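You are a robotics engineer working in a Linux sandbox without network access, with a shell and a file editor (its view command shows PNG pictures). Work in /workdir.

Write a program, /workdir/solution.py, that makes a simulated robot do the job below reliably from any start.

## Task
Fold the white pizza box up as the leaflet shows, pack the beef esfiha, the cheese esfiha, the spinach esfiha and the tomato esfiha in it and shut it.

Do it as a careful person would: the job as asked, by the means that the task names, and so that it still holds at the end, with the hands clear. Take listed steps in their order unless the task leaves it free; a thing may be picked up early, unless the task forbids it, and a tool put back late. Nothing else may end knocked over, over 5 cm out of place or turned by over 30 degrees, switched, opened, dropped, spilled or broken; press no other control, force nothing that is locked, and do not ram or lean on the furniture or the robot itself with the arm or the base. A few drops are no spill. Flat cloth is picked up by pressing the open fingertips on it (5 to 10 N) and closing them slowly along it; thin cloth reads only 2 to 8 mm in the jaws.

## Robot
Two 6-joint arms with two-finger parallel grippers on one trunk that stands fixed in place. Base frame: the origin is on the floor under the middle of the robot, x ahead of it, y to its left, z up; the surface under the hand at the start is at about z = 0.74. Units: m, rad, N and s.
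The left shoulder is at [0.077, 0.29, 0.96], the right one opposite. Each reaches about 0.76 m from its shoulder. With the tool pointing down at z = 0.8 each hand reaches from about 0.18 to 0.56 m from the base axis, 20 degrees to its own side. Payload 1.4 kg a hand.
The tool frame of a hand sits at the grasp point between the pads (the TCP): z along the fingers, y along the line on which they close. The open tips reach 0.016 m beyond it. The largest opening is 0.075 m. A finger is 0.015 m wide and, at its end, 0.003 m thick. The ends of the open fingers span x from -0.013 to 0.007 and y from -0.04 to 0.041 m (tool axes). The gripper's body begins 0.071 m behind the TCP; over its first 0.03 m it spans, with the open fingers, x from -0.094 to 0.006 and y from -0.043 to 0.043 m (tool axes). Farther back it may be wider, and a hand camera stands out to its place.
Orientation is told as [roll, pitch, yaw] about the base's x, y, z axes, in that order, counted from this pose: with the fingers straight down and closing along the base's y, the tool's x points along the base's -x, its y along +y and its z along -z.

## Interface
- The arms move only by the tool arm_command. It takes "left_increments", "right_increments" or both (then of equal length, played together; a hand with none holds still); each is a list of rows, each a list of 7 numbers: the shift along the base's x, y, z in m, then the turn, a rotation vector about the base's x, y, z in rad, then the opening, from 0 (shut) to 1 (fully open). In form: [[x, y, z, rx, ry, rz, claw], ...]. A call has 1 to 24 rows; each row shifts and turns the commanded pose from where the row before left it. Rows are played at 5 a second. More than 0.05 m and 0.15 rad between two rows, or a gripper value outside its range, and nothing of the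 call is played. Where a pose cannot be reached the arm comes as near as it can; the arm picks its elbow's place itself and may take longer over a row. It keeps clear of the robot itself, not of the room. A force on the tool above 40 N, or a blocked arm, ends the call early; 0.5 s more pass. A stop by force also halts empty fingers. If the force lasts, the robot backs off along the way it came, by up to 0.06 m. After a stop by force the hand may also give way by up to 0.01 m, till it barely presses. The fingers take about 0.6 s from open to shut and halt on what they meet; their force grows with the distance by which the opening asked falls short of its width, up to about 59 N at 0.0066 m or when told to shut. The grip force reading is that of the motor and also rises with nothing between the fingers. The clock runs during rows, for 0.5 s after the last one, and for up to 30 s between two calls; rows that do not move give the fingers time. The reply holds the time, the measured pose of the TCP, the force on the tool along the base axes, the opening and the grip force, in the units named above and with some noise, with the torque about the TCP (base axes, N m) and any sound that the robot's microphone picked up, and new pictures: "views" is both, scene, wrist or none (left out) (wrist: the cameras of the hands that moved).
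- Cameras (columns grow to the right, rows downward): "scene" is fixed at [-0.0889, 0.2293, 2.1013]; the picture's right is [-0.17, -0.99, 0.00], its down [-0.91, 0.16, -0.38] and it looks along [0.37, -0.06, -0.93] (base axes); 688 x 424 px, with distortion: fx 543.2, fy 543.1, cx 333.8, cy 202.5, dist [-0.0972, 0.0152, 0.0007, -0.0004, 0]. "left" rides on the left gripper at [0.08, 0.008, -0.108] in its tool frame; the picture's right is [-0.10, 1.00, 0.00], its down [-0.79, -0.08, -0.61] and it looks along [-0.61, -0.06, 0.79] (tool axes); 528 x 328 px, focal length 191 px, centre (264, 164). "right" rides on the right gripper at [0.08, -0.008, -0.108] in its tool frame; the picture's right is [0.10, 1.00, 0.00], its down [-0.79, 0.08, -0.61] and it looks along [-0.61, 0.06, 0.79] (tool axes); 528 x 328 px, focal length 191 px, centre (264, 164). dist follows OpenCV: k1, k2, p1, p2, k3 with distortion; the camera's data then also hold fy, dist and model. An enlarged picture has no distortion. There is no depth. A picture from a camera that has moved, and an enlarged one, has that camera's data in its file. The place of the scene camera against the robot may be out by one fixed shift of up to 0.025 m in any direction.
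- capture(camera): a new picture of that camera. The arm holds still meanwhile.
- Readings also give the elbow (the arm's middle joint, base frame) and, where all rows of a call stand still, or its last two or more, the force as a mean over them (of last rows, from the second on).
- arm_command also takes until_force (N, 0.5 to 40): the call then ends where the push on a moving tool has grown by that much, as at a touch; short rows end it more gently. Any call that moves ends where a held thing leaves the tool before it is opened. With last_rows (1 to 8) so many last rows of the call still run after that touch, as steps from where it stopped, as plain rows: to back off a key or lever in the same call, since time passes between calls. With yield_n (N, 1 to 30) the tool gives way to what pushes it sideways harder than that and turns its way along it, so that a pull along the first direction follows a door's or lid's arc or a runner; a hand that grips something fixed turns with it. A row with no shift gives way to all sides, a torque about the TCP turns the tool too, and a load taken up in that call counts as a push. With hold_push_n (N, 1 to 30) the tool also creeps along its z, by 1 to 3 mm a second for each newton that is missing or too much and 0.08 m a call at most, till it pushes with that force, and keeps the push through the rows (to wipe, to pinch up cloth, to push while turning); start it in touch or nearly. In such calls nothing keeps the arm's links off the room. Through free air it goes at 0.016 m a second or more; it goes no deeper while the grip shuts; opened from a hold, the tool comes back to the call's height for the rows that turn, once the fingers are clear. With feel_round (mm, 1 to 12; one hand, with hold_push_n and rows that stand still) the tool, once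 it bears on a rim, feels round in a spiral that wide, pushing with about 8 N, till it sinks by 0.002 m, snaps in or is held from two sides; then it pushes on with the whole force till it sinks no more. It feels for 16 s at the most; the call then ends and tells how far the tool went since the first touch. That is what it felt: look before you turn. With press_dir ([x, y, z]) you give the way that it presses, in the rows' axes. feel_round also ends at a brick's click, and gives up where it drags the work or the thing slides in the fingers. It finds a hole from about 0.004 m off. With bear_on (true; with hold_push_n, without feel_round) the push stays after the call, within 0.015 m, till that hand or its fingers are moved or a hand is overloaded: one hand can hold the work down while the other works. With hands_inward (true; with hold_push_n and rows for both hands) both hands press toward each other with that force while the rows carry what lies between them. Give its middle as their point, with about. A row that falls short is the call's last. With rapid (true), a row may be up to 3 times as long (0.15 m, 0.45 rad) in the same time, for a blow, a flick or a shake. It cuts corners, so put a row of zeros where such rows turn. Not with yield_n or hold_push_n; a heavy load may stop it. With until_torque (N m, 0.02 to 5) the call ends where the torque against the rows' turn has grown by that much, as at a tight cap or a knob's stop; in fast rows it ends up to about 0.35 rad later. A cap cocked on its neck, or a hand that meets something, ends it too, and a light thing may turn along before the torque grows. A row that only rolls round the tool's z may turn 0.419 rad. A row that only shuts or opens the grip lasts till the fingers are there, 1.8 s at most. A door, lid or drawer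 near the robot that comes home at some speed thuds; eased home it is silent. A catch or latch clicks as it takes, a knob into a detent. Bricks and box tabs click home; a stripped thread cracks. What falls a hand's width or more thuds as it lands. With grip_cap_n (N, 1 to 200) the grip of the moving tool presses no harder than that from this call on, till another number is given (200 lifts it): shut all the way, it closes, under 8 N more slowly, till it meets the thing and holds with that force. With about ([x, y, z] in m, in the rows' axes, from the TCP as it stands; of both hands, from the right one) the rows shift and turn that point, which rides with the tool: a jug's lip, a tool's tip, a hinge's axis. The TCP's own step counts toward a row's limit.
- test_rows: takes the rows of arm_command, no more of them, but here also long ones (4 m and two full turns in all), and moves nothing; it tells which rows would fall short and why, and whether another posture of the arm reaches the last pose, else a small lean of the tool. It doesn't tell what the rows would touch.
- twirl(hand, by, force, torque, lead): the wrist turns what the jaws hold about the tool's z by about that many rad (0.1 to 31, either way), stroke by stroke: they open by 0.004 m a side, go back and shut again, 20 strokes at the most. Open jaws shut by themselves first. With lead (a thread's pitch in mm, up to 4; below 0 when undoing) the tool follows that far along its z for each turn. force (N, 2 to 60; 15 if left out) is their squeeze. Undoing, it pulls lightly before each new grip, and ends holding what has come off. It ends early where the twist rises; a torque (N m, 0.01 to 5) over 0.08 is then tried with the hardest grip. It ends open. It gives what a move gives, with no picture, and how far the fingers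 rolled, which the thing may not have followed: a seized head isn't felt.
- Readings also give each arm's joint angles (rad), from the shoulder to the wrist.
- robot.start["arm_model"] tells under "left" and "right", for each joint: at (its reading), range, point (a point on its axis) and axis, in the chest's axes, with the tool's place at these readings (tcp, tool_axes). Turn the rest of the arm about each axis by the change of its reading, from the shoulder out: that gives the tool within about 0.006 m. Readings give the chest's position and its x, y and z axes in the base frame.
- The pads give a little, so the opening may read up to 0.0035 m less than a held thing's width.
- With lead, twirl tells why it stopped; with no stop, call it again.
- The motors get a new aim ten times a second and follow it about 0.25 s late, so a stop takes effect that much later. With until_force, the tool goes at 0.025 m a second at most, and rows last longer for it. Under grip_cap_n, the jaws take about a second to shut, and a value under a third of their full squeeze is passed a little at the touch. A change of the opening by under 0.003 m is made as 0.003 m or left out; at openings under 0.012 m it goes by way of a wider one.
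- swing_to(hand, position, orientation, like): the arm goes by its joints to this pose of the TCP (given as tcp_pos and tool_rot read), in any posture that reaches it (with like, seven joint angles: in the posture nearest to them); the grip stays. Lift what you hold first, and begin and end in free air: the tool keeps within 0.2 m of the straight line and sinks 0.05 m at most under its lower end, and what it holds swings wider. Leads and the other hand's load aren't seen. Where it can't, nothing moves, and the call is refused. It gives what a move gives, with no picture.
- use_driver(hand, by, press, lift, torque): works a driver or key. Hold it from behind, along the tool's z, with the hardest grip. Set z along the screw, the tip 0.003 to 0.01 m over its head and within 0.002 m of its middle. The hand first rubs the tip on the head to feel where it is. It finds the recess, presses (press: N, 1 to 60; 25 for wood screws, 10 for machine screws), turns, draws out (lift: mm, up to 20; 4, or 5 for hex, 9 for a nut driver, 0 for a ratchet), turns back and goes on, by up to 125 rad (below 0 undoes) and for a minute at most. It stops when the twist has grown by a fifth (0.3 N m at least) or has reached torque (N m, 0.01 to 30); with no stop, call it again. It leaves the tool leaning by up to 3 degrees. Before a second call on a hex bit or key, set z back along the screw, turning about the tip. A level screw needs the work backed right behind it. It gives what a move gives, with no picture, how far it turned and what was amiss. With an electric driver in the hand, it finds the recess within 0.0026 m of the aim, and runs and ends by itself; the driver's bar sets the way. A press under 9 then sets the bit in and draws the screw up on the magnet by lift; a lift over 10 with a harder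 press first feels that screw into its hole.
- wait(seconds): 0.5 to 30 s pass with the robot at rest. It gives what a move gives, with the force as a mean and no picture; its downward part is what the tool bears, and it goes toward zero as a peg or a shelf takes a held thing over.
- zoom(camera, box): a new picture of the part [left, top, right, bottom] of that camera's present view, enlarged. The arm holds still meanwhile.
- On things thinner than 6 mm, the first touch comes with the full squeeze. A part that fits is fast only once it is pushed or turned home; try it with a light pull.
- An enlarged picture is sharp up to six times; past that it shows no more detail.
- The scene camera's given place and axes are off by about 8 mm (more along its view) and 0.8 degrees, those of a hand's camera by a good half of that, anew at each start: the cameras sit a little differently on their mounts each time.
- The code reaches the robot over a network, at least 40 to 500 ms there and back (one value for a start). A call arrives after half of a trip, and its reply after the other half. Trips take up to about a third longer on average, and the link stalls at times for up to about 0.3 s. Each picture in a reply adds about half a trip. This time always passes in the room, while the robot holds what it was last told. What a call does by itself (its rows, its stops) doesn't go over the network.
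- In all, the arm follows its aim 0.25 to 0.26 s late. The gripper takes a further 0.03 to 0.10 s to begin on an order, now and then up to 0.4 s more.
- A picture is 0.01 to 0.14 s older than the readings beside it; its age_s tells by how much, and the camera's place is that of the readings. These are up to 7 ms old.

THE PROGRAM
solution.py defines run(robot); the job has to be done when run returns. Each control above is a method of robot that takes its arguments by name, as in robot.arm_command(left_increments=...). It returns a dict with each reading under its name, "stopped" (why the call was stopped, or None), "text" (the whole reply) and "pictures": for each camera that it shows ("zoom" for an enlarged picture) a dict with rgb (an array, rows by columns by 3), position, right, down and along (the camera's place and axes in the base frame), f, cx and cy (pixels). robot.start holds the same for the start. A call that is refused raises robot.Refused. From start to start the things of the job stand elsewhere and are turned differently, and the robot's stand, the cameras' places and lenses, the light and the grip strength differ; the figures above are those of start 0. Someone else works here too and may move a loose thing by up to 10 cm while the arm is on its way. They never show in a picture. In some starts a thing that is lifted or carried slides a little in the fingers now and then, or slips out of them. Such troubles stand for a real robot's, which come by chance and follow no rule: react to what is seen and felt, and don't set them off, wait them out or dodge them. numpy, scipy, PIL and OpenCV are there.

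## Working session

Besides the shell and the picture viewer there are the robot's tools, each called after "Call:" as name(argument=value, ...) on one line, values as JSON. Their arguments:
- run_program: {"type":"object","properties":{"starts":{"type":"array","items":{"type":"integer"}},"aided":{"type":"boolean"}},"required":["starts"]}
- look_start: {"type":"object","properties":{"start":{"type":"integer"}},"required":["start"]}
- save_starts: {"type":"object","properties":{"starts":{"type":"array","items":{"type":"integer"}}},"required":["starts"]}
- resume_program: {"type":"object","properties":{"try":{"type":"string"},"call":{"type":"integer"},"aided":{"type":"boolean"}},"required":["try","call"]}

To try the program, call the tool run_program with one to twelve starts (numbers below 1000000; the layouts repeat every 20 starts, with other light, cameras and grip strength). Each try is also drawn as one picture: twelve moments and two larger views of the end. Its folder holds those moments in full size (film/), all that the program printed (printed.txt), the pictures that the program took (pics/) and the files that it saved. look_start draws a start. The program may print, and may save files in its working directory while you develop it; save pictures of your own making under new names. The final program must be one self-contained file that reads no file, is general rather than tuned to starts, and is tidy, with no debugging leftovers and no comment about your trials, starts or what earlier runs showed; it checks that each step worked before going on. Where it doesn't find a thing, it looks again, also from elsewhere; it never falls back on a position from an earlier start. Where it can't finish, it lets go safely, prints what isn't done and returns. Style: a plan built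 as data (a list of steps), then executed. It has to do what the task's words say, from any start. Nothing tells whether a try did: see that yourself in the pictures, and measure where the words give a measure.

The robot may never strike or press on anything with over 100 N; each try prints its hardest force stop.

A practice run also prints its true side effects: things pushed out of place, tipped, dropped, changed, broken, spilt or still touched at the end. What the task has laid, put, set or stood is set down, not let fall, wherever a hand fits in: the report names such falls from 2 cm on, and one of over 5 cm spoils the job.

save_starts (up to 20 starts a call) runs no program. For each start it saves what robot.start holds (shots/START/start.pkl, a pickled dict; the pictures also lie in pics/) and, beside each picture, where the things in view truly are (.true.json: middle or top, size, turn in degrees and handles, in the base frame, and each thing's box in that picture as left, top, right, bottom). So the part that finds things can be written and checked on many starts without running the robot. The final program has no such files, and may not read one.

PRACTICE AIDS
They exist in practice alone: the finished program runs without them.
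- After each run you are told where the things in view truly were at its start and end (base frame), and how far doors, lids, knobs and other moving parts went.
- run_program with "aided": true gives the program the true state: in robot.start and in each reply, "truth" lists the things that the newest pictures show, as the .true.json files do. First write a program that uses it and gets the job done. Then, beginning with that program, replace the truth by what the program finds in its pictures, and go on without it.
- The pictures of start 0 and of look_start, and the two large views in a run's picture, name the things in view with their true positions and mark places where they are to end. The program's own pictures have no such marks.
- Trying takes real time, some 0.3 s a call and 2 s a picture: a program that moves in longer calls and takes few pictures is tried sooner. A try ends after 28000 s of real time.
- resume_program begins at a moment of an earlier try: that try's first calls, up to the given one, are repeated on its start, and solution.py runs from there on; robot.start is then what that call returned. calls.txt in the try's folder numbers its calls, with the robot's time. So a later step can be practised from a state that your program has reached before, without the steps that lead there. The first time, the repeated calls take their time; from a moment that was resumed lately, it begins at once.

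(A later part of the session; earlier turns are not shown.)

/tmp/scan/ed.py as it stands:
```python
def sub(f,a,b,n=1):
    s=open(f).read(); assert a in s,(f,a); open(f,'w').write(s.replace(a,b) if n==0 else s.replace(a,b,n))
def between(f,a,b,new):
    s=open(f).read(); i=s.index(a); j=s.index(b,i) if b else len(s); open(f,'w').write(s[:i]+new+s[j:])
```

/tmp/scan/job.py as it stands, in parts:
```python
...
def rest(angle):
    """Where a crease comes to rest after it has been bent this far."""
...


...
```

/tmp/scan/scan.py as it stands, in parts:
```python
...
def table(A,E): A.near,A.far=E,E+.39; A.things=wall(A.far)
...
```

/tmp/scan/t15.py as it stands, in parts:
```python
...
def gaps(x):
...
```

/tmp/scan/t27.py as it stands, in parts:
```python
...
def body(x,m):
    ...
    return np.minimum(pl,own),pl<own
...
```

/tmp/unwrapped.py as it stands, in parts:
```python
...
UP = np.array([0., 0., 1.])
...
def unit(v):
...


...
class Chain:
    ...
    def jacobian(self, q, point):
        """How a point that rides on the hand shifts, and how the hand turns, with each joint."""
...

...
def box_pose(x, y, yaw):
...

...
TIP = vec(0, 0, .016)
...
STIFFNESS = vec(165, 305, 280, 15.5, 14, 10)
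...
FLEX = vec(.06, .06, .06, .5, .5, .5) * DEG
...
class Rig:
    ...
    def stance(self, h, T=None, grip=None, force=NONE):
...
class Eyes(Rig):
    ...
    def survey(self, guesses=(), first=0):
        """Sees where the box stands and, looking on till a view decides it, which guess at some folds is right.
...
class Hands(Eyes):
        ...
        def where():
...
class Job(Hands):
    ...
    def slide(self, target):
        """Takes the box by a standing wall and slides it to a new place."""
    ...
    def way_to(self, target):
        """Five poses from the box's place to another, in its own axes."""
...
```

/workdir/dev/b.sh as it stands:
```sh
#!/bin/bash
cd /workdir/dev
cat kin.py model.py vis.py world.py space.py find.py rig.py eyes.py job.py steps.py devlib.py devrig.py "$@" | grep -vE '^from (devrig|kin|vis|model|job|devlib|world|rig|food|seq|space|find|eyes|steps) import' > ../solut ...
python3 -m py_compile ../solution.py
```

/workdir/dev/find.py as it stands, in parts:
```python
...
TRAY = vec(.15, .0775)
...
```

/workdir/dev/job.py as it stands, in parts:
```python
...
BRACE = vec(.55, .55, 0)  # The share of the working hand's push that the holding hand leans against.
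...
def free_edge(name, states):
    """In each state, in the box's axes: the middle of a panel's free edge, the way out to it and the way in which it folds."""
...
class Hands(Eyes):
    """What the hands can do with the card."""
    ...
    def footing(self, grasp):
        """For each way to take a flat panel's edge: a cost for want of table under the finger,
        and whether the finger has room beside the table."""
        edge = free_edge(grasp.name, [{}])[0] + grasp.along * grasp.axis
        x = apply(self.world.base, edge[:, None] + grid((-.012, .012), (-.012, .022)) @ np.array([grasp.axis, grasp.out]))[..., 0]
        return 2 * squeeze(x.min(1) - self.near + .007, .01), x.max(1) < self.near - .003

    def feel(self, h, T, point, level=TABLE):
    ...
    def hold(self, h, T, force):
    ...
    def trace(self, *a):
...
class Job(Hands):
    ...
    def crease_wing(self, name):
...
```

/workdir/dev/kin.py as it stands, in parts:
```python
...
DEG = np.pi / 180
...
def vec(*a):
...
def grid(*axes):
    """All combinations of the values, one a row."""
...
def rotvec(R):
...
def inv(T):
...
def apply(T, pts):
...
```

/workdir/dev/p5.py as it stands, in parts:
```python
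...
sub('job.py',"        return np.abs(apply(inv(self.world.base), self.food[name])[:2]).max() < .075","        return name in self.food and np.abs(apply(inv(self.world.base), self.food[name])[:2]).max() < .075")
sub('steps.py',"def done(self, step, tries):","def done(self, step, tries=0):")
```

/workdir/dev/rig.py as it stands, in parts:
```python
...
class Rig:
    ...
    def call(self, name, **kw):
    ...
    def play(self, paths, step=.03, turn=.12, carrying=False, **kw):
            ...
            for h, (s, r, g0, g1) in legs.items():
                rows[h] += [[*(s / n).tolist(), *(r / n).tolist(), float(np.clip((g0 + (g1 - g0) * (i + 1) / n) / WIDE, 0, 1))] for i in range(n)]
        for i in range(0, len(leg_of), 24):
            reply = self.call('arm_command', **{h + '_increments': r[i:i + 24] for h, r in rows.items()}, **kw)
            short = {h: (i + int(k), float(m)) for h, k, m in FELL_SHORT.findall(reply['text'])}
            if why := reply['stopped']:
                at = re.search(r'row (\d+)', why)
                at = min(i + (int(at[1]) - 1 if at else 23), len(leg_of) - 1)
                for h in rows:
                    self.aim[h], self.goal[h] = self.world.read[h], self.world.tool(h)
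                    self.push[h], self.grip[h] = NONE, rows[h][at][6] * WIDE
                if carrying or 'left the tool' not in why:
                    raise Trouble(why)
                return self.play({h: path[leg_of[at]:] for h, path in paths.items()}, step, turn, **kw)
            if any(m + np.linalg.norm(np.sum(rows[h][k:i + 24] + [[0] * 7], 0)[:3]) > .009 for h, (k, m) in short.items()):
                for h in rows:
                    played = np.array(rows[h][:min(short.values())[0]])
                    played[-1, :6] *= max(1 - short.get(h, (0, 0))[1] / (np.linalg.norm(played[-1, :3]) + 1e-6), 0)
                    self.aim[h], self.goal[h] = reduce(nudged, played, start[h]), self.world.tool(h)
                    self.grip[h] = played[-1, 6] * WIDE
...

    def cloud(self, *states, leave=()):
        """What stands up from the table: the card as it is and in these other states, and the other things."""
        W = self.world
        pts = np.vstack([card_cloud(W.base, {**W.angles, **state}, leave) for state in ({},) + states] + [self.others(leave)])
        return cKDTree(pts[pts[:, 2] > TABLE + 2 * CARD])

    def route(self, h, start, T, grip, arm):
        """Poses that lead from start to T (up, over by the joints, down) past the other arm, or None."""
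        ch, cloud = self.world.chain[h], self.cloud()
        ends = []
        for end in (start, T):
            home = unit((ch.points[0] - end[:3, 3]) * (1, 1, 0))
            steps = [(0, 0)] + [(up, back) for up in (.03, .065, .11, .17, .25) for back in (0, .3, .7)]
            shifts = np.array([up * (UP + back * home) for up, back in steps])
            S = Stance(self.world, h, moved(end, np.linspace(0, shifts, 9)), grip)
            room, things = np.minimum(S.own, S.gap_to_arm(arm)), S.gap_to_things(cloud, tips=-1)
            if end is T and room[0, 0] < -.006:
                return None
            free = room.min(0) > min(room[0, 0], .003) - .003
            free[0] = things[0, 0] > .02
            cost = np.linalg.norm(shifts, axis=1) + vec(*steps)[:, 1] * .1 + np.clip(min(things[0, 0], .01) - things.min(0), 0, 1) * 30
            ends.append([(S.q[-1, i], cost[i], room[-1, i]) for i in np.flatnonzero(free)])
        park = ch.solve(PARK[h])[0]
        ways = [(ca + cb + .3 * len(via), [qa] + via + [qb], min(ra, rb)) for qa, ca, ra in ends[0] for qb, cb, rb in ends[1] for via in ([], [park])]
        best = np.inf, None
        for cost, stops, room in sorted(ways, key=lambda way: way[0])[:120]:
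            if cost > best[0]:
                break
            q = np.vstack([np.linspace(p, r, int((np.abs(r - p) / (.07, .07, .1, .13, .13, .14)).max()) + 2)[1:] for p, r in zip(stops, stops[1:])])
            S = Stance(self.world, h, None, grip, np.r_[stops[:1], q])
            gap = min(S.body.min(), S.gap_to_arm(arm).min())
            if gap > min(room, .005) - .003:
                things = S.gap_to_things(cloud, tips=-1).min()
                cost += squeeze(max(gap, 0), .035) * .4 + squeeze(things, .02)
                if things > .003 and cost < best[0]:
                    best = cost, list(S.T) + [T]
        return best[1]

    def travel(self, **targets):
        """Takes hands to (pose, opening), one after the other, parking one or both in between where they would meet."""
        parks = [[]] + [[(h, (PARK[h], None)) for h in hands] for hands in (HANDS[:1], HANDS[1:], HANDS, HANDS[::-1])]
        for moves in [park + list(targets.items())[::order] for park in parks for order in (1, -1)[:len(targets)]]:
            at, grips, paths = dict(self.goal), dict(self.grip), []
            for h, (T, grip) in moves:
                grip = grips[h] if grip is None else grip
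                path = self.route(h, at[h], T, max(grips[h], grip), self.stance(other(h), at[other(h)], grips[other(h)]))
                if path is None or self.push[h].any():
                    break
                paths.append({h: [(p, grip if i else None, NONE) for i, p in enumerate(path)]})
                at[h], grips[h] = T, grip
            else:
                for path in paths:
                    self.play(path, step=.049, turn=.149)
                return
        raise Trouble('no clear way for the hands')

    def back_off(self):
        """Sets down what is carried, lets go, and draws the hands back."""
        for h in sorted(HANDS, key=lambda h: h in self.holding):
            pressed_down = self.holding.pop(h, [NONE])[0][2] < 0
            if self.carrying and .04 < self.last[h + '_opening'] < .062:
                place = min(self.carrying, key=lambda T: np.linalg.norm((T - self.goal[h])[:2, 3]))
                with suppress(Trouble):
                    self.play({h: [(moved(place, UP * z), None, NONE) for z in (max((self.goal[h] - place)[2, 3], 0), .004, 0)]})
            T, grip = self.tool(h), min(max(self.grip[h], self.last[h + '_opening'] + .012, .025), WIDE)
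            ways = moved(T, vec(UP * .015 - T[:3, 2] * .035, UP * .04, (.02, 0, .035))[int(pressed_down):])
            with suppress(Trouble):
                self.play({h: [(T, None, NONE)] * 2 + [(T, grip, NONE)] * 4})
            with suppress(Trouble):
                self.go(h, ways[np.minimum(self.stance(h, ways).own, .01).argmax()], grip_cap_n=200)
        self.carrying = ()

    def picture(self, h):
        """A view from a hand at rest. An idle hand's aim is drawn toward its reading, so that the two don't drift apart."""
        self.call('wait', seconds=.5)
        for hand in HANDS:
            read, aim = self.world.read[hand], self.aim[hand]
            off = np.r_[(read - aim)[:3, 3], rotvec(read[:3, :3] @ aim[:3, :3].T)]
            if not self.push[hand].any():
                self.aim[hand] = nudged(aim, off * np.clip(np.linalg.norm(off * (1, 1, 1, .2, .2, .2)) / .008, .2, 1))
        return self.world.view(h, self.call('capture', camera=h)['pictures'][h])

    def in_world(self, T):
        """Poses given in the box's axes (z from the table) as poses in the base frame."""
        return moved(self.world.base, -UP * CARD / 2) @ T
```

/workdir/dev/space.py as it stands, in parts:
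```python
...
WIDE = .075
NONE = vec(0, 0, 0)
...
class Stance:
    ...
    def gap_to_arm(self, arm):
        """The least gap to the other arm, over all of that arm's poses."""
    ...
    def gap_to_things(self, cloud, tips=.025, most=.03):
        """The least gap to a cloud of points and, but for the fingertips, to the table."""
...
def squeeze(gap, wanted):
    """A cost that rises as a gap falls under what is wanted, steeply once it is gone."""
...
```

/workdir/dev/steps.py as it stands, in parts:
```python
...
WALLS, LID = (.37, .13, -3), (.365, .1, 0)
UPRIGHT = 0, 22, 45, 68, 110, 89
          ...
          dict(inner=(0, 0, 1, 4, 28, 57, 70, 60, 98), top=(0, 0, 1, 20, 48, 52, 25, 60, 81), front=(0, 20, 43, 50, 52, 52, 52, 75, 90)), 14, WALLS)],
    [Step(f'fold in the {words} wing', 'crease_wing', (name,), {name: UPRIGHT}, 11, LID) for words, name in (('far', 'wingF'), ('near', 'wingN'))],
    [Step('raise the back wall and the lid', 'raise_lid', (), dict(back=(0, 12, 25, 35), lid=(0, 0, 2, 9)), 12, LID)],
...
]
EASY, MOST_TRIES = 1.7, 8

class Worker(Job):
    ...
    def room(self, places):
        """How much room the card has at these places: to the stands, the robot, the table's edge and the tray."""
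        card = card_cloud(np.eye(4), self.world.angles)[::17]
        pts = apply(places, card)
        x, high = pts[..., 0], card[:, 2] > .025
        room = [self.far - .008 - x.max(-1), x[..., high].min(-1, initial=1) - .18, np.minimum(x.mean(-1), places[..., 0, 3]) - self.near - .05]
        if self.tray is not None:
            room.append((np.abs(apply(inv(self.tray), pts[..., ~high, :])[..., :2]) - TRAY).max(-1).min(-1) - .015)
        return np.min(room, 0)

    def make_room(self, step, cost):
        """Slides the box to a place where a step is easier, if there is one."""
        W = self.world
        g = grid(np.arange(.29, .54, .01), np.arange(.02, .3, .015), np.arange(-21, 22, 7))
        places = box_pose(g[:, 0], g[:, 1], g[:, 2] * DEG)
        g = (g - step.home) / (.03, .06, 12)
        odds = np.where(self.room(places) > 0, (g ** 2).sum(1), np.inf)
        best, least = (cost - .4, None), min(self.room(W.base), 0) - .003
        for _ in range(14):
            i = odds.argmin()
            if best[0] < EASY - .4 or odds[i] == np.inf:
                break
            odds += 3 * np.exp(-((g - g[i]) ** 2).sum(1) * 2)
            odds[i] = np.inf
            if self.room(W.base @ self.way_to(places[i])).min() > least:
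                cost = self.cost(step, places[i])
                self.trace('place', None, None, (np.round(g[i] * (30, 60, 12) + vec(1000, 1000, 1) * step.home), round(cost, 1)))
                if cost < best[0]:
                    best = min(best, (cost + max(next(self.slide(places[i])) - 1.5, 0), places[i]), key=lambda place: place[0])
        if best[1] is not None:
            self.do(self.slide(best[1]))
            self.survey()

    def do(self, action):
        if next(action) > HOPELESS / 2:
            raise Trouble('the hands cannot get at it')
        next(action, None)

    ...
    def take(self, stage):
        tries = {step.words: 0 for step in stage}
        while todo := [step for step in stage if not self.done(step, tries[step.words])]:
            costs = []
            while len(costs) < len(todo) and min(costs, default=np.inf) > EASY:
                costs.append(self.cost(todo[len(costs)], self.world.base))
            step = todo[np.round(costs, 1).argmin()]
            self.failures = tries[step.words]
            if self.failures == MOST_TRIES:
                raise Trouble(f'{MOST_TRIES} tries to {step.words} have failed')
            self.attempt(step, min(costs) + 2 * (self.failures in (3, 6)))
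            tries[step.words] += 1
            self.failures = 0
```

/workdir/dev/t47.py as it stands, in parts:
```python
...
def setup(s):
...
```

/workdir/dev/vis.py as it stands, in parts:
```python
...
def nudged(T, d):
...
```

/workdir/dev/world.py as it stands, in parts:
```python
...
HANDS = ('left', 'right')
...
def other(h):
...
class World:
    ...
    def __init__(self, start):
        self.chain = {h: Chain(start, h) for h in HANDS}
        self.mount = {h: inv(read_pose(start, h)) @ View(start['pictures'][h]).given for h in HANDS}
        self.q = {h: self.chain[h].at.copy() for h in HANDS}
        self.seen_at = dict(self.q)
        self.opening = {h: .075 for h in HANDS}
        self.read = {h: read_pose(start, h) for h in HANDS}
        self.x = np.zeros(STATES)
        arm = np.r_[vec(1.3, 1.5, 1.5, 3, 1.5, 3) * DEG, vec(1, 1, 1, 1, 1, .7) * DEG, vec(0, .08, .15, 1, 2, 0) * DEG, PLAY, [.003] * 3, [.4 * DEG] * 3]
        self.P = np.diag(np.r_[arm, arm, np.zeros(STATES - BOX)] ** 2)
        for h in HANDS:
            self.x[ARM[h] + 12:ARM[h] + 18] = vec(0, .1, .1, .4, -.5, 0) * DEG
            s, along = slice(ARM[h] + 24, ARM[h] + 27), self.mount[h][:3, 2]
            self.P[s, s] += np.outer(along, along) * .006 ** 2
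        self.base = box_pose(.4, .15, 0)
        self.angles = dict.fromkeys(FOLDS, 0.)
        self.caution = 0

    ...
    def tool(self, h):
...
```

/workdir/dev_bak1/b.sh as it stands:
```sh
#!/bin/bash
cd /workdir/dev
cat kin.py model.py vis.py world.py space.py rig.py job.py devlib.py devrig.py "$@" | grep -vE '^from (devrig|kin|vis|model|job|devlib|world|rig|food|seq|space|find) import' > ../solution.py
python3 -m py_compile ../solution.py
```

View /tmp/m.png

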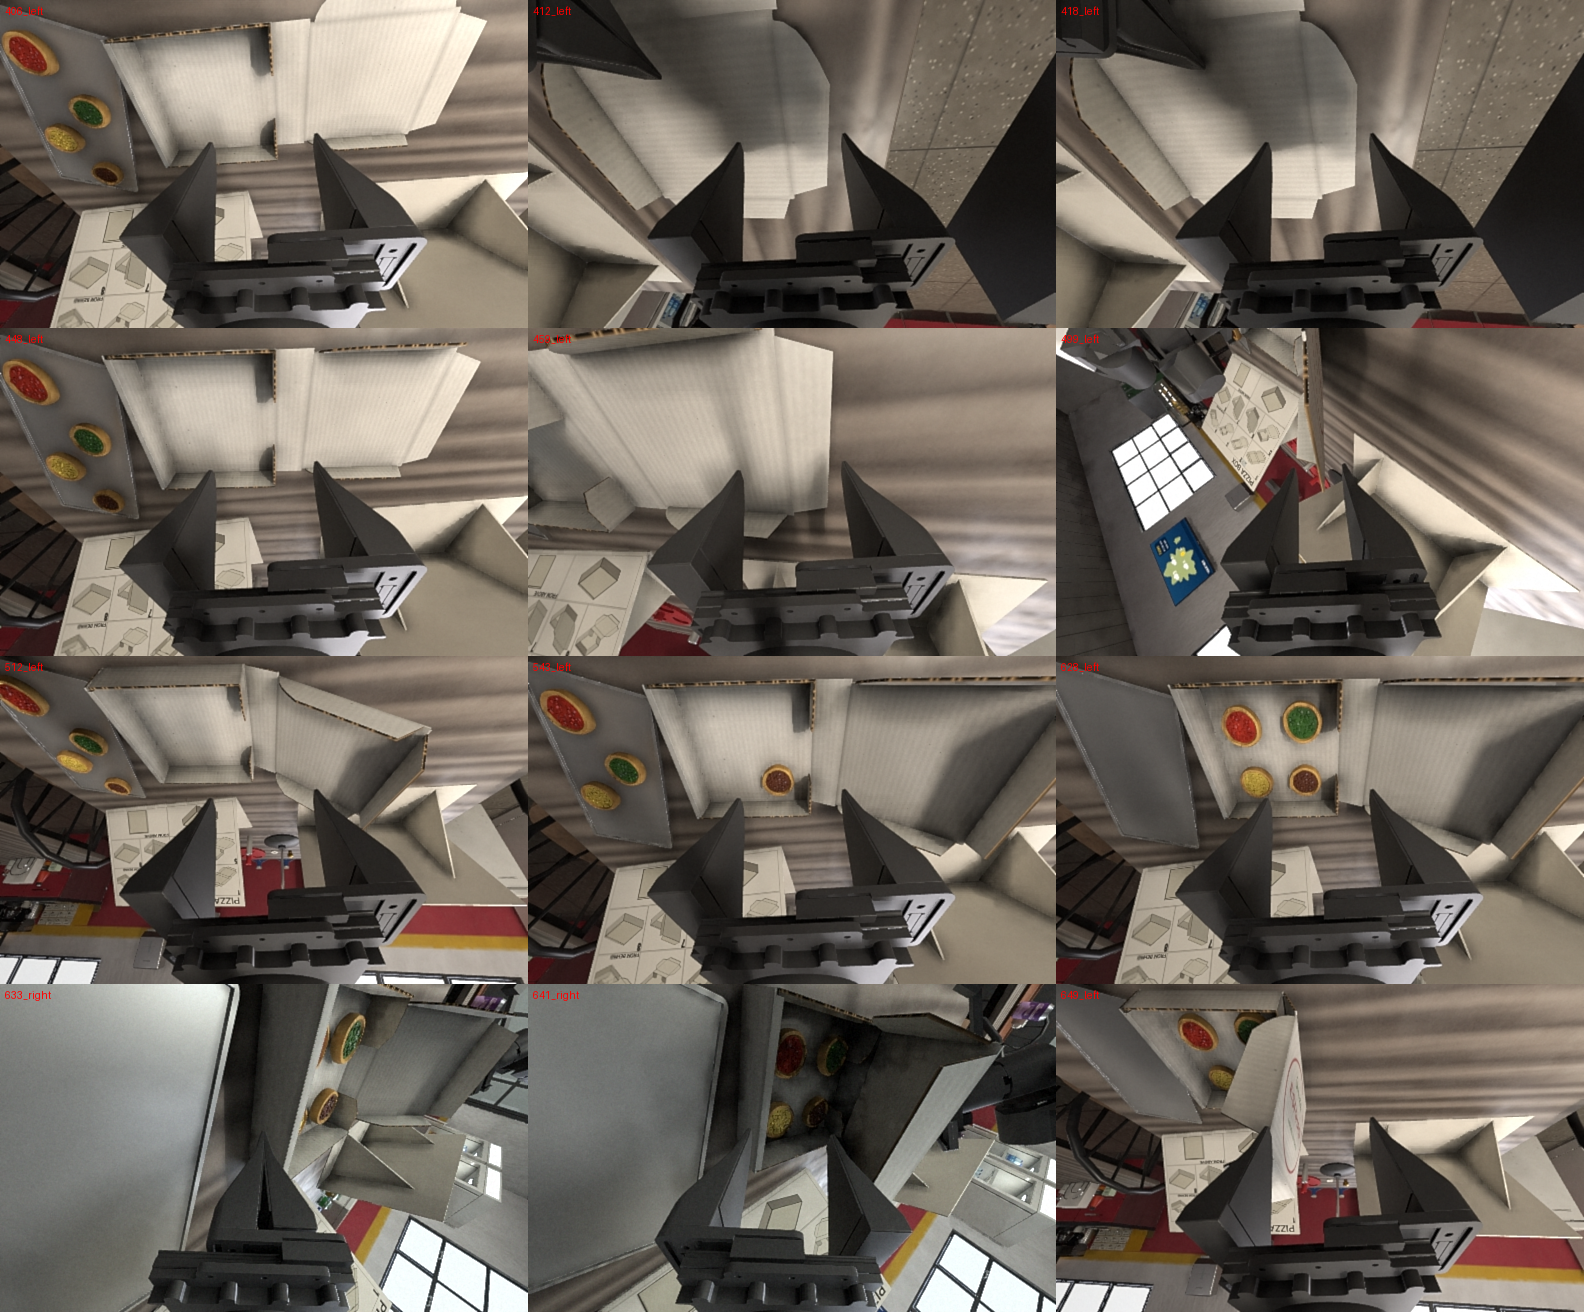

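```bash
cd /workdir/dev; mkdir -p old4; cp kin.py model.py vis.py world.py space.py find.py rig.py eyes.py job.py steps.py main.py old4/; cat ed.py; python3 - <<'E'
from ed import *
sub('rig.py','''                for h in rows:
                    self.aim[h], self.goal[h] = self.world.read[h], self.world.tool(h)
                    self.push[h], self.grip[h] = NONE, rows[h][at][6] * WIDE
''','''                for h in HANDS:
                    self.aim[h], self.goal[h] = self.world.read[h], self.world.tool(h)
                    self.push[h], self.grip[h] = NONE, rows[h][at][6] * WIDE if h in rows else self.grip[h]
''')
sub('rig.py','''    def route(self, h, start, T, grip, arm):
        """Poses that lead from start to T (up, over by the joints, down) past the other arm, or None."""''','''    def route(self, h, start, T, grip, arm, margin):
        """Poses that lead from start to T (up, over by the joints, down), or None.
        They pass the other arm by this margin, or no closer than they begin or end."""''')
sub('rig.py','''            room, things = np.minimum(S.own, S.gap_to_arm(arm)), S.gap_to_things(cloud, tips=-1)
            if end is T and room[0, 0] < -.006:
                return None
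            free = room.min(0) > min(room[0, 0], .003) - .003
''','''            room, things = np.stack([S.own, S.gap_to_arm(arm)], -1), S.gap_to_things(cloud, tips=-1)
            if end is T and room[0, 0].min() < -.006:
                return None
            free = (room.min(0) > np.minimum(room[0, 0], (.003, margin)) - .003).all(-1)
''')
sub('rig.py','[qa] + via + [qb], min(ra, rb))','[qa] + via + [qb], np.minimum(ra, rb))')
sub('rig.py','''            gap = min(S.body.min(), S.gap_to_arm(arm).min())
            if gap > min(room, .005) - .003:
                things = S.gap_to_things(cloud, tips=-1).min()
                cost += squeeze(max(gap, 0), .035) * .4 + squeeze(things, .02)
''','''            gaps = vec(S.body.min(), S.gap_to_arm(arm).min())
            if (gaps > np.minimum(room, (.005, margin)) - .003).all():
                things = S.gap_to_things(cloud, tips=-1).min()
                cost += squeeze(max(gaps.min(), 0), .035) * .4 + squeeze(things, .02)
''')
sub('rig.py','''        for moves in [park + list(targets.items())[::order] for park in parks for order in (1, -1)[:len(targets)]]:
''','''        orders = [park + list(targets.items())[::order] for park in parks for order in (1, -1)[:len(targets)]]
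        for margin, moves in product((.025, .012, .004), orders):
''')
sub('rig.py','at[other(h)], grips[other(h)]))','at[other(h)], grips[other(h)]), margin)')
sub('rig.py','''        self.carrying = ()

    def picture(self, h):
        """A view from a hand at rest. An idle hand's aim is drawn toward its reading, so that the two don't drift apart."""
        self.call('wait', seconds=.5)
        for hand in HANDS:
            read, aim = self.world.read[hand], self.aim[hand]
            off = np.r_[(read - aim)[:3, 3], rotvec(read[:3, :3] @ aim[:3, :3].T)]
            if not self.push[hand].any():
                self.aim[hand] = nudged(aim, off * np.clip(np.linalg.norm(off * (1, 1, 1, .2, .2, .2)) / .008, .2, 1))
        return''','''        self.carrying = ()
        with suppress(Trouble):
            self.settle()

    def settle(self):
        """Lets the hands come to rest. An idle hand's aim is drawn toward its reading, so that the two don't drift apart."""
        self.call('wait', seconds=.5)
        for h in HANDS:
            read, aim = self.world.read[h], self.aim[h]
            off = np.r_[(read - aim)[:3, 3], rotvec(read[:3, :3] @ aim[:3, :3].T)]
            if not self.push[h].any():
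                self.aim[h] = nudged(aim, off * np.clip(np.linalg.norm(off * (1, 1, 1, .2, .2, .2)) / .008, .2, 1))

    def picture(self, h):
        self.settle()
        return''')
sub('rig.py','''    def cloud(self, *states''','''    def off_tray(self, pts):
        """How far points lie outside the tray."""
        return np.ones(pts.shape[:-1]) if self.tray is None else (np.abs(apply(inv(self.tray), pts)[..., :2]) - TRAY).max(-1)

    def cloud(self, *states''')
sub('job.py','''        """For each way to take a flat panel's edge: a cost for want of table under the finger,
        and whether the finger has room beside the table."""
        edge = free_edge(grasp.name, [{}])[0] + grasp.along * grasp.axis
        x = apply(self.world.base, edge[:, None] + grid((-.012, .012), (-.012, .022)) @ np.array([grasp.axis, grasp.out]))[..., 0]
        return 2 * squeeze(x.min(1) - self.near + .007, .01), x.max(1) < self.near - .003
''','''        """For each way to take a flat panel's edge: a cost for want of bare table under the finger,
        and whether the finger has room beside the table."""
        edge = free_edge(grasp.name, [{}])[0] + grasp.along * grasp.axis
        x = apply(self.world.base, edge[:, None] + grid((-.012, .012), (-.012, .022)) @ np.array([grasp.axis, grasp.out]))[..., 0]
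        cramped = 12 * squeeze(np.maximum(self.off_tray(apply(self.world.base, edge)), 0), .045)
        return 2 * squeeze(x.min(1) - self.near + .007, .01) + cramped, x.max(1) < self.near - .003
''')
sub('steps.py','''        room = [self.far - .008 - x.max(-1), x[..., high].min(-1, initial=1) - .18, np.minimum(x.mean(-1), places[..., 0, 3]) - self.near - .05]
        if self.tray is not None:
            room.append((np.abs(apply(inv(self.tray), pts[..., ~high, :])[..., :2]) - TRAY).max(-1).min(-1) - .015)
        return np.min(room, 0)
''','''        return np.min([self.far - .008 - x.max(-1), x[..., high].min(-1, initial=1) - .18,
                       np.minimum(x.mean(-1), places[..., 0, 3]) - self.near - .05, self.off_tray(pts[..., ~high, :]).min(-1) - .015], 0)
''')
sub('steps.py',"{name: UPRIGHT}, 11, LID)","{name: UPRIGHT}, 4, LID)")
E
head -20 kin.py
```

```text
def sub(f,a,b,n=1):
    s=open(f).read(); assert a in s,(f,a); open(f,'w').write(s.replace(a,b) if n==0 else s.replace(a,b,n))
def between(f,a,b,new):
    s=open(f).read(); i=s.index(a); j=s.index(b,i) if b else len(s); open(f,'w').write(s[:i]+new+s[j:])
import re
from collections import namedtuple
from contextlib import suppress
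from copy import copy
from functools import lru_cache, reduce

import cv2
import numpy as np
from scipy.ndimage import binary_fill_holes, maximum_filter1d
from scipy.spatial import ConvexHull, cKDTree
from scipy.spatial.transform import Rotation

DEG = np.pi / 180
UP = np.array([0., 0., 1.])
DOWN = np.diag([-1., 1., -1.])
JOINTS = [0, 1, 3, 4, 5, 6]


def vec(*a):
    return np.array(a, float)
```

```bash
cd /workdir/dev; python3 - <<'E'
from ed import *
sub('kin.py','from functools import lru_cache, reduce\n','from functools import lru_cache, reduce\nfrom itertools import product\n')
between('steps.py','    def make_room','    def do(self','''    def make_room(self, step, cost):
        """Slides the box to a place where a step is easier, if there is one: near its home, but not where it has kept failing."""
        W = self.world
        g = grid(np.arange(.29, .54, .01), np.arange(.02, .3, .015), np.arange(-21, 22, 7))
        places, here = box_pose(g[:, 0], g[:, 1], g[:, 2] * DEG), vec(*W.base[:2, 3], rotvec(W.base[:3, :3])[2] / DEG)

        def apart(place):
            return (((g - place) / (.03, .06, 12)) ** 2).sum(1)
        odds = np.where(self.room(places) > 0, apart(step.home) + 9 * (self.failures > 2) * np.exp(-2 * apart(here)), np.inf)
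        best, least = (cost - .4, None), min(self.room(W.base), 0) - .003
        for _ in range(14):
            i = odds.argmin()
            if best[0] < EASY - .4 or odds[i] == np.inf:
                break
            odds += 3 * np.exp(-2 * apart(g[i]))
            odds[i] = np.inf
            if self.room(W.base @ self.way_to(places[i])).min() > least:
                cost = self.cost(step, places[i])
                self.trace('place', None, None, (np.round(g[i] * (1000, 1000, 1)), round(cost, 1)))
                if cost < best[0]:
                    best = min(best, (cost + max(next(self.slide(places[i])) - 1.5, 0), places[i]), key=lambda place: place[0])
        if best[1] is not None:
            self.do(self.slide(best[1]))
            self.survey()

''')
sub('steps.py','EASY, MOST_TRIES = 1.7, 8','EASY, MOST_TRIES = 1.7, 12')
sub('steps.py','(self.failures in (3, 6))','(self.failures in (3, 6, 9))')
E
nproc; (time ./dryall.sh 4 7 0 1 2 3) 2>&1 | cut -c1-330
```

```text
2
4: near side 5.3 >1.1; far front ear 2.0 >0.9; far wing 30.0 >0.5; near wing 30.0 >1.7 END
7: far wing 30.0 >0.9; near wing 2.0 2.0 END
0: roll front 9.8 >0.5; near wing 2.4 >1.4 END
1: near side 30.0 >0.8; far back ear 30.0 >1.2; near wing 2.4 >1.2 END
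2: near side 30.0 >0.8; far back ear 30.0 >1.2; near wing 2.4 >1.2 END
3: far side 22.7 >0.4; near wing 5.9 >2.8 END

real	4m11.054s
user	7m41.169s
sys	0m2.858s
```

```bash
cd /workdir/dev; grep -A8 "roll the front" /tmp/dry0.txt | cut -c1-150 | head -12; grep -A18 "near wing" /tmp/dry3.txt | cut -c1-150 | head -22;  grep -A18 "near wing" /tmp/dry7.txt | cut -c1-150| head -20; grep "== end" /tmp/dry?.txt; for d in ../runs/087_*; do grep -A3 "near wing" $d/brief.txt | grep "plan ('left', \[" | tail -1 | cut -c1-110; done
```

```text
== roll the front wall over the ears 9.8 33s
110 plan (0.0, 'left', 'sideN', array([1., 0., 0.])) 
118 box [370. 125.  -0.]  
118 plan (0.4866071006489896, array([ 20.,   1.,   5., -15.,   0.]), array([-3.7, 36.4])) 
150 box [370. 125.  -0.]  front=90(+0) top=81(+0) inner=98(+0)
== fold in the far wing 0.9 38s
150 plan ('left', [0.9], array([ 25.,   1.,  10., -15.]), array([ -9.3, 193.8])) 
164 box [370. 125.  -0.]  wingF=89(+0)
== fold in the near wing 2.4 40s
== fold in the near wing 5.9 31s
160 plan (0.0, 'left', 'sideN', array([1., 0., 0.])) 
168 box [390.  95. -14.]  
168 plan ('left', [2.83], array([30.,  0.,  5., 15.]), array([ -5.1, 201.5])) 
181 box [390.  95. -14.]  wingN=89(+0)
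== raise the back wall and the lid 1.5 44s
181 plan (1.5270045293878276, array([-40.,   0.,  10., -15.]), array([  5.9, -25.7])) 
199 box [390.  95. -14.]  back=35(+0) lid=9(+0)
== fold in the flap 0.4 47s
199 plan ('left', [0.43, 30.0], array([  1.,  30.,   0., 130.]), array([0.1, 0. ])) 
212 box [390.  95. -14.]  back=26(+0) flap=68(+0)
== pack the beef esfiha 0.3 49s
214 plan (array([ 24., -10., -20.]), 0.46) 
226 box [390.  95. -14.]  
== pack the cheese esfiha 0.2 51s
228 plan (array([ 0., 80., 80.]), 0.32) 
240 box [390.  95. -14.]  
== pack the spinach esfiha 0.3 53s
242 plan (array([ 24., -20., -40.]), 0.44) 
== fold in the near wing 2.0 40s
162 plan ('left', [2.03], array([-10.,   0.,   5.,  15.]), array([ 10.7, 189. ])) 
177 box [360. 125.  -0.]  wingN=89(+0)
== raise the back wall and the lid 1.0 52s
177 plan (0.9703646997512578, array([  0.,   0.,  10., -15.]), array([  5.7, -26.6])) 
195 box [360. 125.  -0.]  back=35(+0) lid=9(+0)
== fold in the flap 0.4 57s
195 plan ('left', [0.38, 30.0], array([  1.,  30.,   0., 130.]), array([  0. , -24.9])) 
208 box [360. 125.  -0.]  back=26(+0) flap=68(+0)
== pack the beef esfiha 0.5 59s
210 plan (array([ 24.,   0., -10.]), 0.92) 
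222 box [360. 125.  -0.]  
== pack the cheese esfiha 0.4 62s
224 plan (array([24.,  0., 10.]), 0.46) 
236 box [360. 125.  -0.]  
== pack the spinach esfiha 0.4 64s
238 plan (array([ 24., -20., -30.]), 0.51) 
251 box [360. 125.  -0.]  
== pack the tomato esfiha 0.0 66s
/tmp/dry0.txt:== end 74s
/tmp/dry1.txt:== end 79s
/tmp/dry2.txt:== end 73s
/tmp/dry3.txt:== end 60s
/tmp/dry4.txt:== end 109s
/tmp/dry5.txt:== end 101s
/tmp/dry6.txt:== end 88s
/tmp/dry7.txt:== end 70s
/tmp/dry8.txt:== end 110s
/tmp/dry9.txt:== end 110s
576 plan ('left', [1.69], array([-10.,   0.,  15.,  15.]), array([-31. , 174.7])) 
330 plan ('left', [1.85], array([30.,  0.,  5., 15.]), array([-15.9, 220.1])) 
```

```bash
cd /workdir/dev; cat > t93.py <<'E'
from t47 import *
import job
def show(s,place):
    A=setup(s); W=A.world; A.loud=False
    W.angles.update(sideN=90,sideF=90,fearN=90,fearF=90,bearN=90,bearF=90,front=90,top=81,inner=98,wingF=93)
    W.base=box_pose(place[0]/1000,place[1]/1000,place[2]*DEG)
    got={}
    def pair(h,paths,cost,grip,us,vs,states,push=NONE):
        r=Hands.pair(A,h,paths,cost,grip,us,vs,states,push); c,i,hold=r
        if hold is None: print('hopeless'); return r
        push=W.base[:3,:3]@push; forces=np.outer(np.arange(paths.shape[1])<2,push); S=A.stance(h,paths[i],grip,forces)
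        J=W.chain[h].jacobian(S.q[0],apply(paths[i,0],TIP)-unit(push)*WIDE/2)[:3]; lift=(J*J[2:]*(1/STIFFNESS+FLEX)).sum(-1)
        H=A.stance(other(h),hold,0,-UP*24-push*BRACE)
        print(s,place,'total %.2f'%c,'g %.2f'%cost[i],'reach %.0f'%(S.reach.min()*1e3),'body',np.round(S.body*1e3),'couple %.2f'%max(lift@unit(push)/lift[2],0)**2,'\n    hold',apply(inv(W.base)@hold,TIP)[:2]*1e3,'tilt %.0f'%np.degrees(np.arccos(-hold[2,2])),'reach %.0f'%(H.reach*1e3),'body %.0f'%(H.body*1e3),'moment %.2f'%np.cross(apply(hold,TIP)-apply(paths[i,0],TIP),push)[2]**2,'arm %.0f'%(A.stance(other(h),hold[None],0).gap_to_arm(S)[0]*1e3),'crowd %.0f'%(H.gap_to_things(A.cloud(*states))*1e3))
        return r
    A.pair=pair
    next(A.crease_wing('wingN'))
    return A
if __name__=='__main__':
  for s,p in ((3,(390,95,-14)),(7,(360,125,0)),(7,(372,127,-5)),(4,(370,95,0)),(0,(370,95,0))):
    A=show(s,p); print('    near',A.near,'far',A.far,'tray',A.tray[:2,3],'room %.0f'%(A.room(A.world.base)*1e3))
E
python3 t93.py; rm -f trace.txt brief.txt
```

```text
3 (390, 95, -14) total 2.80 g 0.16 reach 79 body [130. 135. 139. 144. 156. 170. 175.] couple 0.01 
    hold [  9.9 201.5] tilt 45 reach 11 body 59 moment 1.06 arm 2 crowd 8
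    near 0.305 far 0.6950000000000001 tray [ 0.5 -0.2] room 35
7 (360, 125, 0) total 1.97 g 0.13 reach 47 body [31. 32. 37. 42. 55. 69. 74.] couple 0.00 
    hold [ 10.7 189. ] tilt 45 reach 14 body 13 moment 0.35 arm 11 crowd 2
    near 0.205 far 0.595 tray [ 0.4 -0.1] room 1
7 (372, 127, -5) total 2.96 g 0.13 reach 67 body [ 65.  68.  72.  77.  90. 104. 109.] couple 0.00 
    hold [-19.2 174.4] tilt 40 reach 11 body 12 moment 1.31 arm 3 crowd 2
    near 0.205 far 0.595 tray [ 0.4 -0.1] room 9
4 (370, 95, 0) total 1.82 g 0.15 reach 53 body [41. 42. 47. 52. 65. 79. 84.] couple 0.00 
    hold [ 10.7 218.7] tilt 45 reach 11 body 20 moment 0.57 arm 14 crowd 4
    near 0.155 far 0.545 tray [ 0.3 -0.1] room 11
0 (370, 95, 0) total 1.81 g 0.15 reach 53 body [41. 42. 47. 52. 65. 79. 84.] couple 0.00 
    hold [ 10.7 218.7] tilt 45 reach 11 body 20 moment 0.57 arm 14 crowd 5
    near 0.205 far 0.595 tray [ 0.4 -0.2] room 70
```

```bash
cd /workdir/dev; ./b.sh e21.py; cat e21.py; df -h /workdir | tail -1
```

```text
def run(robot):
    DevRig(robot).go_on()
/dev/vda        252G   13G   69G  16% /
```

Call:
run_program(starts=[204,324,344,364,327,347,367,387,363,383,360,205], aided=true)

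```text
start 204: the program ran to its end; ended at 1407 s after 711 calls; force stops 0; side effects: none; picture: runs/095_start204/film.png
truly, at the start (base frame, m): white pizza box middle [0.304, 0.214, 0.741], turned -24.0 degrees; beef esfiha middle [0.242, -0.148, 0.752], turned -86.0 degrees; white pizza box inside top [0.305, 0.216, 0.743], turned -24.0 degrees; cheese esfiha middle [0.305, -0.087, 0.752], turned -16.0 degrees; spinach esfiha middle [0.377, -0.138, 0.752], turned 54.0 degrees; tomato esfiha middle [0.441, -0.077, 0.752], turned 124.0 degrees; white pizza box right side middle [0.41, 0.167, 0.741], turned to 0.0 degrees (shut 90.0, open 0.0); white pizza box right front ear middle [0.359, 0.055, 0.741], turned to -0.0 degrees (shut 90.0, open 0.0); white pizza box front wall middle [0.255, 0.104, 0.741], turned to -0.0 degrees (shut 90.0, open 0.0); white pizza box right back ear middle [0.458, 0.277, 0.741], turned to 0.0 degrees (shut 90.0, open 0.0); white pizza box back wall middle [0.353, 0.325, 0.741], turned to -0.0 degrees (shut 90.0, open 0.0); white pizza box wall top middle [0.244, 0.079, 0.741], turned to -0.0 degrees (shut 90.0, open 0.0); white pizza box inner wall middle [0.233, 0.054, 0.741], turned to 0.0 degrees (shut 90.0, open 0.0); white pizza box left side middle [0.198, 0.261, 0.741], turned to 0.0 degrees (shut 90.0, open 0.0); esfiha tray middle [0.341, -0.113, 0.744], turned -86.0 degrees; white pizza box left front ear middle [0.149, 0.15, 0.741], turned to -0.0 degrees (shut 90.0, open 0.0)
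truly, at the end (base frame, m): white pizza box middle [0.361, 0.089, 0.741], turned 12.0 degrees; white pizza box inside top [0.361, 0.091, 0.743], turned 12.0 degrees; white pizza box left back ear middle [0.278, 0.166, 0.766], turned to 90.3 degrees (shut 90.0, open 0.0); white pizza box back wall middle [0.341, 0.184, 0.766], turned to 88.1 degrees (shut 90.0, open 0.0); white pizza box left lid wing middle [0.275, 0.074, 0.767], turned to 89.1 degrees (shut 90.0, open 0.0); white pizza box left side middle [0.272, 0.07, 0.766], turned to 89.5 degrees (shut 90.0, open 0.0); white pizza box lid middle [0.36, 0.095, 0.786], turned to 94.0 degrees (shut 90.0, open 0.0); white pizza box wall top middle [0.381, -0.003, 0.79], turned to 80.2 degrees (shut 90.0, open 0.0); white pizza box left front ear middle [0.32, -0.016, 0.766], turned to 89.6 degrees (shut 90.0, open 0.0); white pizza box right side middle [0.451, 0.108, 0.766], turned to 89.5 degrees (shut 90.0, open 0.0); white pizza box lid flap middle [0.379, 0.005, 0.763], turned to 85.9 degrees (shut 90.0, open 0.0); white pizza box inner wall middle [0.38, 0.001, 0.767], turned to 98.8 degrees (shut 90.0, open 0.0); white pizza box front wall middle [0.382, -0.006, 0.766], turned to 89.5 degrees (shut 90.0, open 0.0); esfiha tray middle [0.341, -0.113, 0.744], turned -86.0 degrees
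truly, parts that move: white pizza box right side turns from 90 (shut) to 0 (open) degrees: 0 at the start, 0 to 146.5 on the way, 89.5 at the end; white pizza box right front ear turns from 90 (shut) to 0 (open) degrees: -0 at the start, -27.9 to 157.1 on the way, 89.6 at the end; white pizza box front wall turns from 90 (shut) to 0 (open) degrees: -0 at the start, -2.4 to 90.6 on the way, 89.5 at the end; white pizza box right back ear turns from 90 (shut) to 0 (open) degrees: 0 at the start, -27.9 to 162.5 on the way, 89.4 at the end; white pizza box back wall turns from 90 (shut) to 0 (open) degrees: -0 at the start, -1.5 to 90.5 on the way, 88.1 at the end; white pizza box wall top turns from 90 (shut) to 0 (open) degrees: -0 at the start, -0.5 to 97.4 on the way, 80.2 at the end; white pizza box inner wall turns from 90 (shut) to 0 (open) degrees: 0 at the start, 0 to 109.5 on the way, 98.8 at the end; white pizza box left side turns from 90 (shut) to 0 (open) degrees: 0 at the start, 0 to 146.5 on the way, 89.5 at the end
While trying to fold in the far wing: the edge slipped off the finger.
While trying to fold in the flap: the box is not where it was.
TIME 1612 cpu 155 sim 1407 {'arm_command': 1207, 'wait': 137, 'capture': 65, 'zoom': 9}

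start 324: the program ran to its end; ended at 1258 s after 693 calls; force stops 0; side effects: none; picture: runs/095_start324/film.png
truly, at the start (base frame, m): white pizza box middle [0.304, 0.214, 0.741], turned -24.0 degrees; beef esfiha middle [0.242, -0.148, 0.752], turned -86.0 degrees; white pizza box inside top [0.305, 0.216, 0.743], turned -24.0 degrees; cheese esfiha middle [0.305, -0.087, 0.752], turned -16.0 degrees; spinach esfiha middle [0.377, -0.138, 0.752], turned 54.0 degrees; tomato esfiha middle [0.441, -0.077, 0.752], turned 124.0 degrees; esfiha tray middle [0.341, -0.113, 0.744], turned -86.0 degrees; white pizza box front wall middle [0.255, 0.104, 0.741], turned to -0.0 degrees (shut 90.0, open 0.0); white pizza box wall top middle [0.244, 0.079, 0.741], turned to -0.0 degrees (shut 90.0, open 0.0); white pizza box right front ear middle [0.359, 0.055, 0.741], turned to -0.0 degrees (shut 90.0, open 0.0); white pizza box right side middle [0.41, 0.167, 0.741], turned to 0.0 degrees (shut 90.0, open 0.0); white pizza box inner wall middle [0.233, 0.054, 0.741], turned to 0.0 degrees (shut 90.0, open 0.0); white pizza box left side middle [0.198, 0.261, 0.741], turned to 0.0 degrees (shut 90.0, open 0.0); white pizza box back wall middle [0.353, 0.325, 0.741], turned to -0.0 degrees (shut 90.0, open 0.0); white pizza box right back ear middle [0.458, 0.277, 0.741], turned to 0.0 degrees (shut 90.0, open 0.0); white pizza box left back ear middle [0.248, 0.371, 0.741], turned to 0.0 degrees (shut 90.0, open 0.0)
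truly, at the end (base frame, m): white pizza box middle [0.358, 0.091, 0.741], turned -2.0 degrees; white pizza box left back ear middle [0.296, 0.187, 0.766], turned to 89.5 degrees (shut 90.0, open 0.0); white pizza box back wall middle [0.361, 0.189, 0.766], turned to 88.3 degrees (shut 90.0, open 0.0); white pizza box left lid wing middle [0.271, 0.098, 0.767], turned to 90.3 degrees (shut 90.0, open 0.0); white pizza box lid middle [0.358, 0.098, 0.786], turned to 93.7 degrees (shut 90.0, open 0.0); white pizza box left side middle [0.266, 0.094, 0.766], turned to 89.5 degrees (shut 90.0, open 0.0); white pizza box wall top middle [0.355, -0.002, 0.79], turned to 81.4 degrees (shut 90.0, open 0.0); white pizza box left front ear middle [0.293, 0.0, 0.766], turned to 89.6 degrees (shut 90.0, open 0.0); white pizza box right side middle [0.45, 0.089, 0.766], turned to 89.6 degrees (shut 90.0, open 0.0); white pizza box inner wall middle [0.355, 0.002, 0.767], turned to 97.7 degrees (shut 90.0, open 0.0); white pizza box front wall middle [0.355, -0.005, 0.766], turned to 89.5 degrees (shut 90.0, open 0.0); esfiha tray middle [0.341, -0.113, 0.744], turned -86.0 degrees
truly, parts that move: white pizza box front wall turns from 90 (shut) to 0 (open) degrees: -0 at the start, -0.3 to 90.7 on the way, 89.5 at the end; white pizza box wall top turns from 90 (shut) to 0 (open) degrees: -0 at the start, -0.4 to 97.3 on the way, 81.4 at the end; white pizza box right front ear turns from 90 (shut) to 0 (open) degrees: -0 at the start, -28.7 to 158.4 on the way, 89.6 at the end; white pizza box right side turns from 90 (shut) to 0 (open) degrees: 0 at the start, 0 to 146.9 on the way, 89.6 at the end; white pizza box inner wall turns from 90 (shut) to 0 (open) degrees: 0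 at the start, 0 to 109.7 on the way, 97.7 at the end; white pizza box left side turns from 90 (shut) to 0 (open) degrees: 0 at the start, 0 to 144.3 on the way, 89.5 at the end; white pizza box back wall turns from 90 (shut) to 0 (open) degrees: -0 at the start, -0.8 to 90.5 on the way, 88.3 at the end; white pizza box right back ear turns from 90 (shut) to 0 (open) degrees: 0 at the start, -28.6 to 159.9 on the way, 89.5 at the end
TIME 1512 cpu 154 sim 1258 {'arm_command': 1119, 'wait': 131, 'capture': 55, 'zoom': 9}

start 344: the program ran to its end; ended at 1674 s after 725 calls; force stops 0; side effects: none; picture: runs/095_start344/film.png
truly, at the start (base frame, m): white pizza box middle [0.304, 0.214, 0.741], turned -24.0 degrees; beef esfiha middle [0.242, -0.148, 0.752], turned -86.0 degrees; white pizza box inside top [0.305, 0.216, 0.743], turned -24.0 degrees; cheese esfiha middle [0.305, -0.087, 0.752], turned -16.0 degrees; spinach esfiha middle [0.377, -0.138, 0.752], turned 54.0 degrees; tomato esfiha middle [0.441, -0.077, 0.752], turned 124.0 degrees; white pizza box right side middle [0.41, 0.167, 0.741], turned to 0.0 degrees (shut 90.0, open 0.0); white pizza box right front ear middle [0.359, 0.055, 0.741], turned to -0.0 degrees (shut 90.0, open 0.0); esfiha tray middle [0.341, -0.113, 0.744], turned -86.0 degrees; white pizza box front wall middle [0.255, 0.104, 0.741], turned to -0.0 degrees (shut 90.0, open 0.0); white pizza box right back ear middle [0.458, 0.277, 0.741], turned to 0.0 degrees (shut 90.0, open 0.0); white pizza box wall top middle [0.244, 0.079, 0.741], turned to -0.0 degrees (shut 90.0, open 0.0); white pizza box back wall middle [0.353, 0.325, 0.741], turned to -0.0 degrees (shut 90.0, open 0.0); white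 pizza box inner wall middle [0.233, 0.054, 0.741], turned to 0.0 degrees (shut 90.0, open 0.0); white pizza box left side middle [0.198, 0.261, 0.741], turned to 0.0 degrees (shut 90.0, open 0.0); white pizza box left front ear middle [0.149, 0.15, 0.741], turned to -0.0 degrees (shut 90.0, open 0.0)
truly, at the end (base frame, m): white pizza box middle [0.359, 0.092, 0.741], turned -2.0 degrees; white pizza box left back ear middle [0.298, 0.188, 0.766], turned to 89.4 degrees (shut 90.0, open 0.0); white pizza box back wall middle [0.363, 0.189, 0.766], turned to 88.0 degrees (shut 90.0, open 0.0); white pizza box left lid wing middle [0.272, 0.1, 0.767], turned to 91.6 degrees (shut 90.0, open 0.0); white pizza box lid middle [0.359, 0.099, 0.786], turned to 94.0 degrees (shut 90.0, open 0.0); white pizza box left side middle [0.267, 0.096, 0.766], turned to 89.5 degrees (shut 90.0, open 0.0); white pizza box wall top middle [0.355, -0.001, 0.79], turned to 80.1 degrees (shut 90.0, open 0.0); white pizza box left front ear middle [0.292, 0.001, 0.766], turned to 89.6 degrees (shut 90.0, open 0.0); white pizza box right side middle [0.45, 0.088, 0.766], turned to 89.6 degrees (shut 90.0, open 0.0); white pizza box inner wall middle [0.355, 0.002, 0.767], turned to 98.9 degrees (shut 90.0, open 0.0); white pizza box front wall middle [0.355, -0.005, 0.766], turned to 89.5 degrees (shut 90.0, open 0.0); esfiha tray middle [0.34, -0.115, 0.744], turned -86.0 degrees
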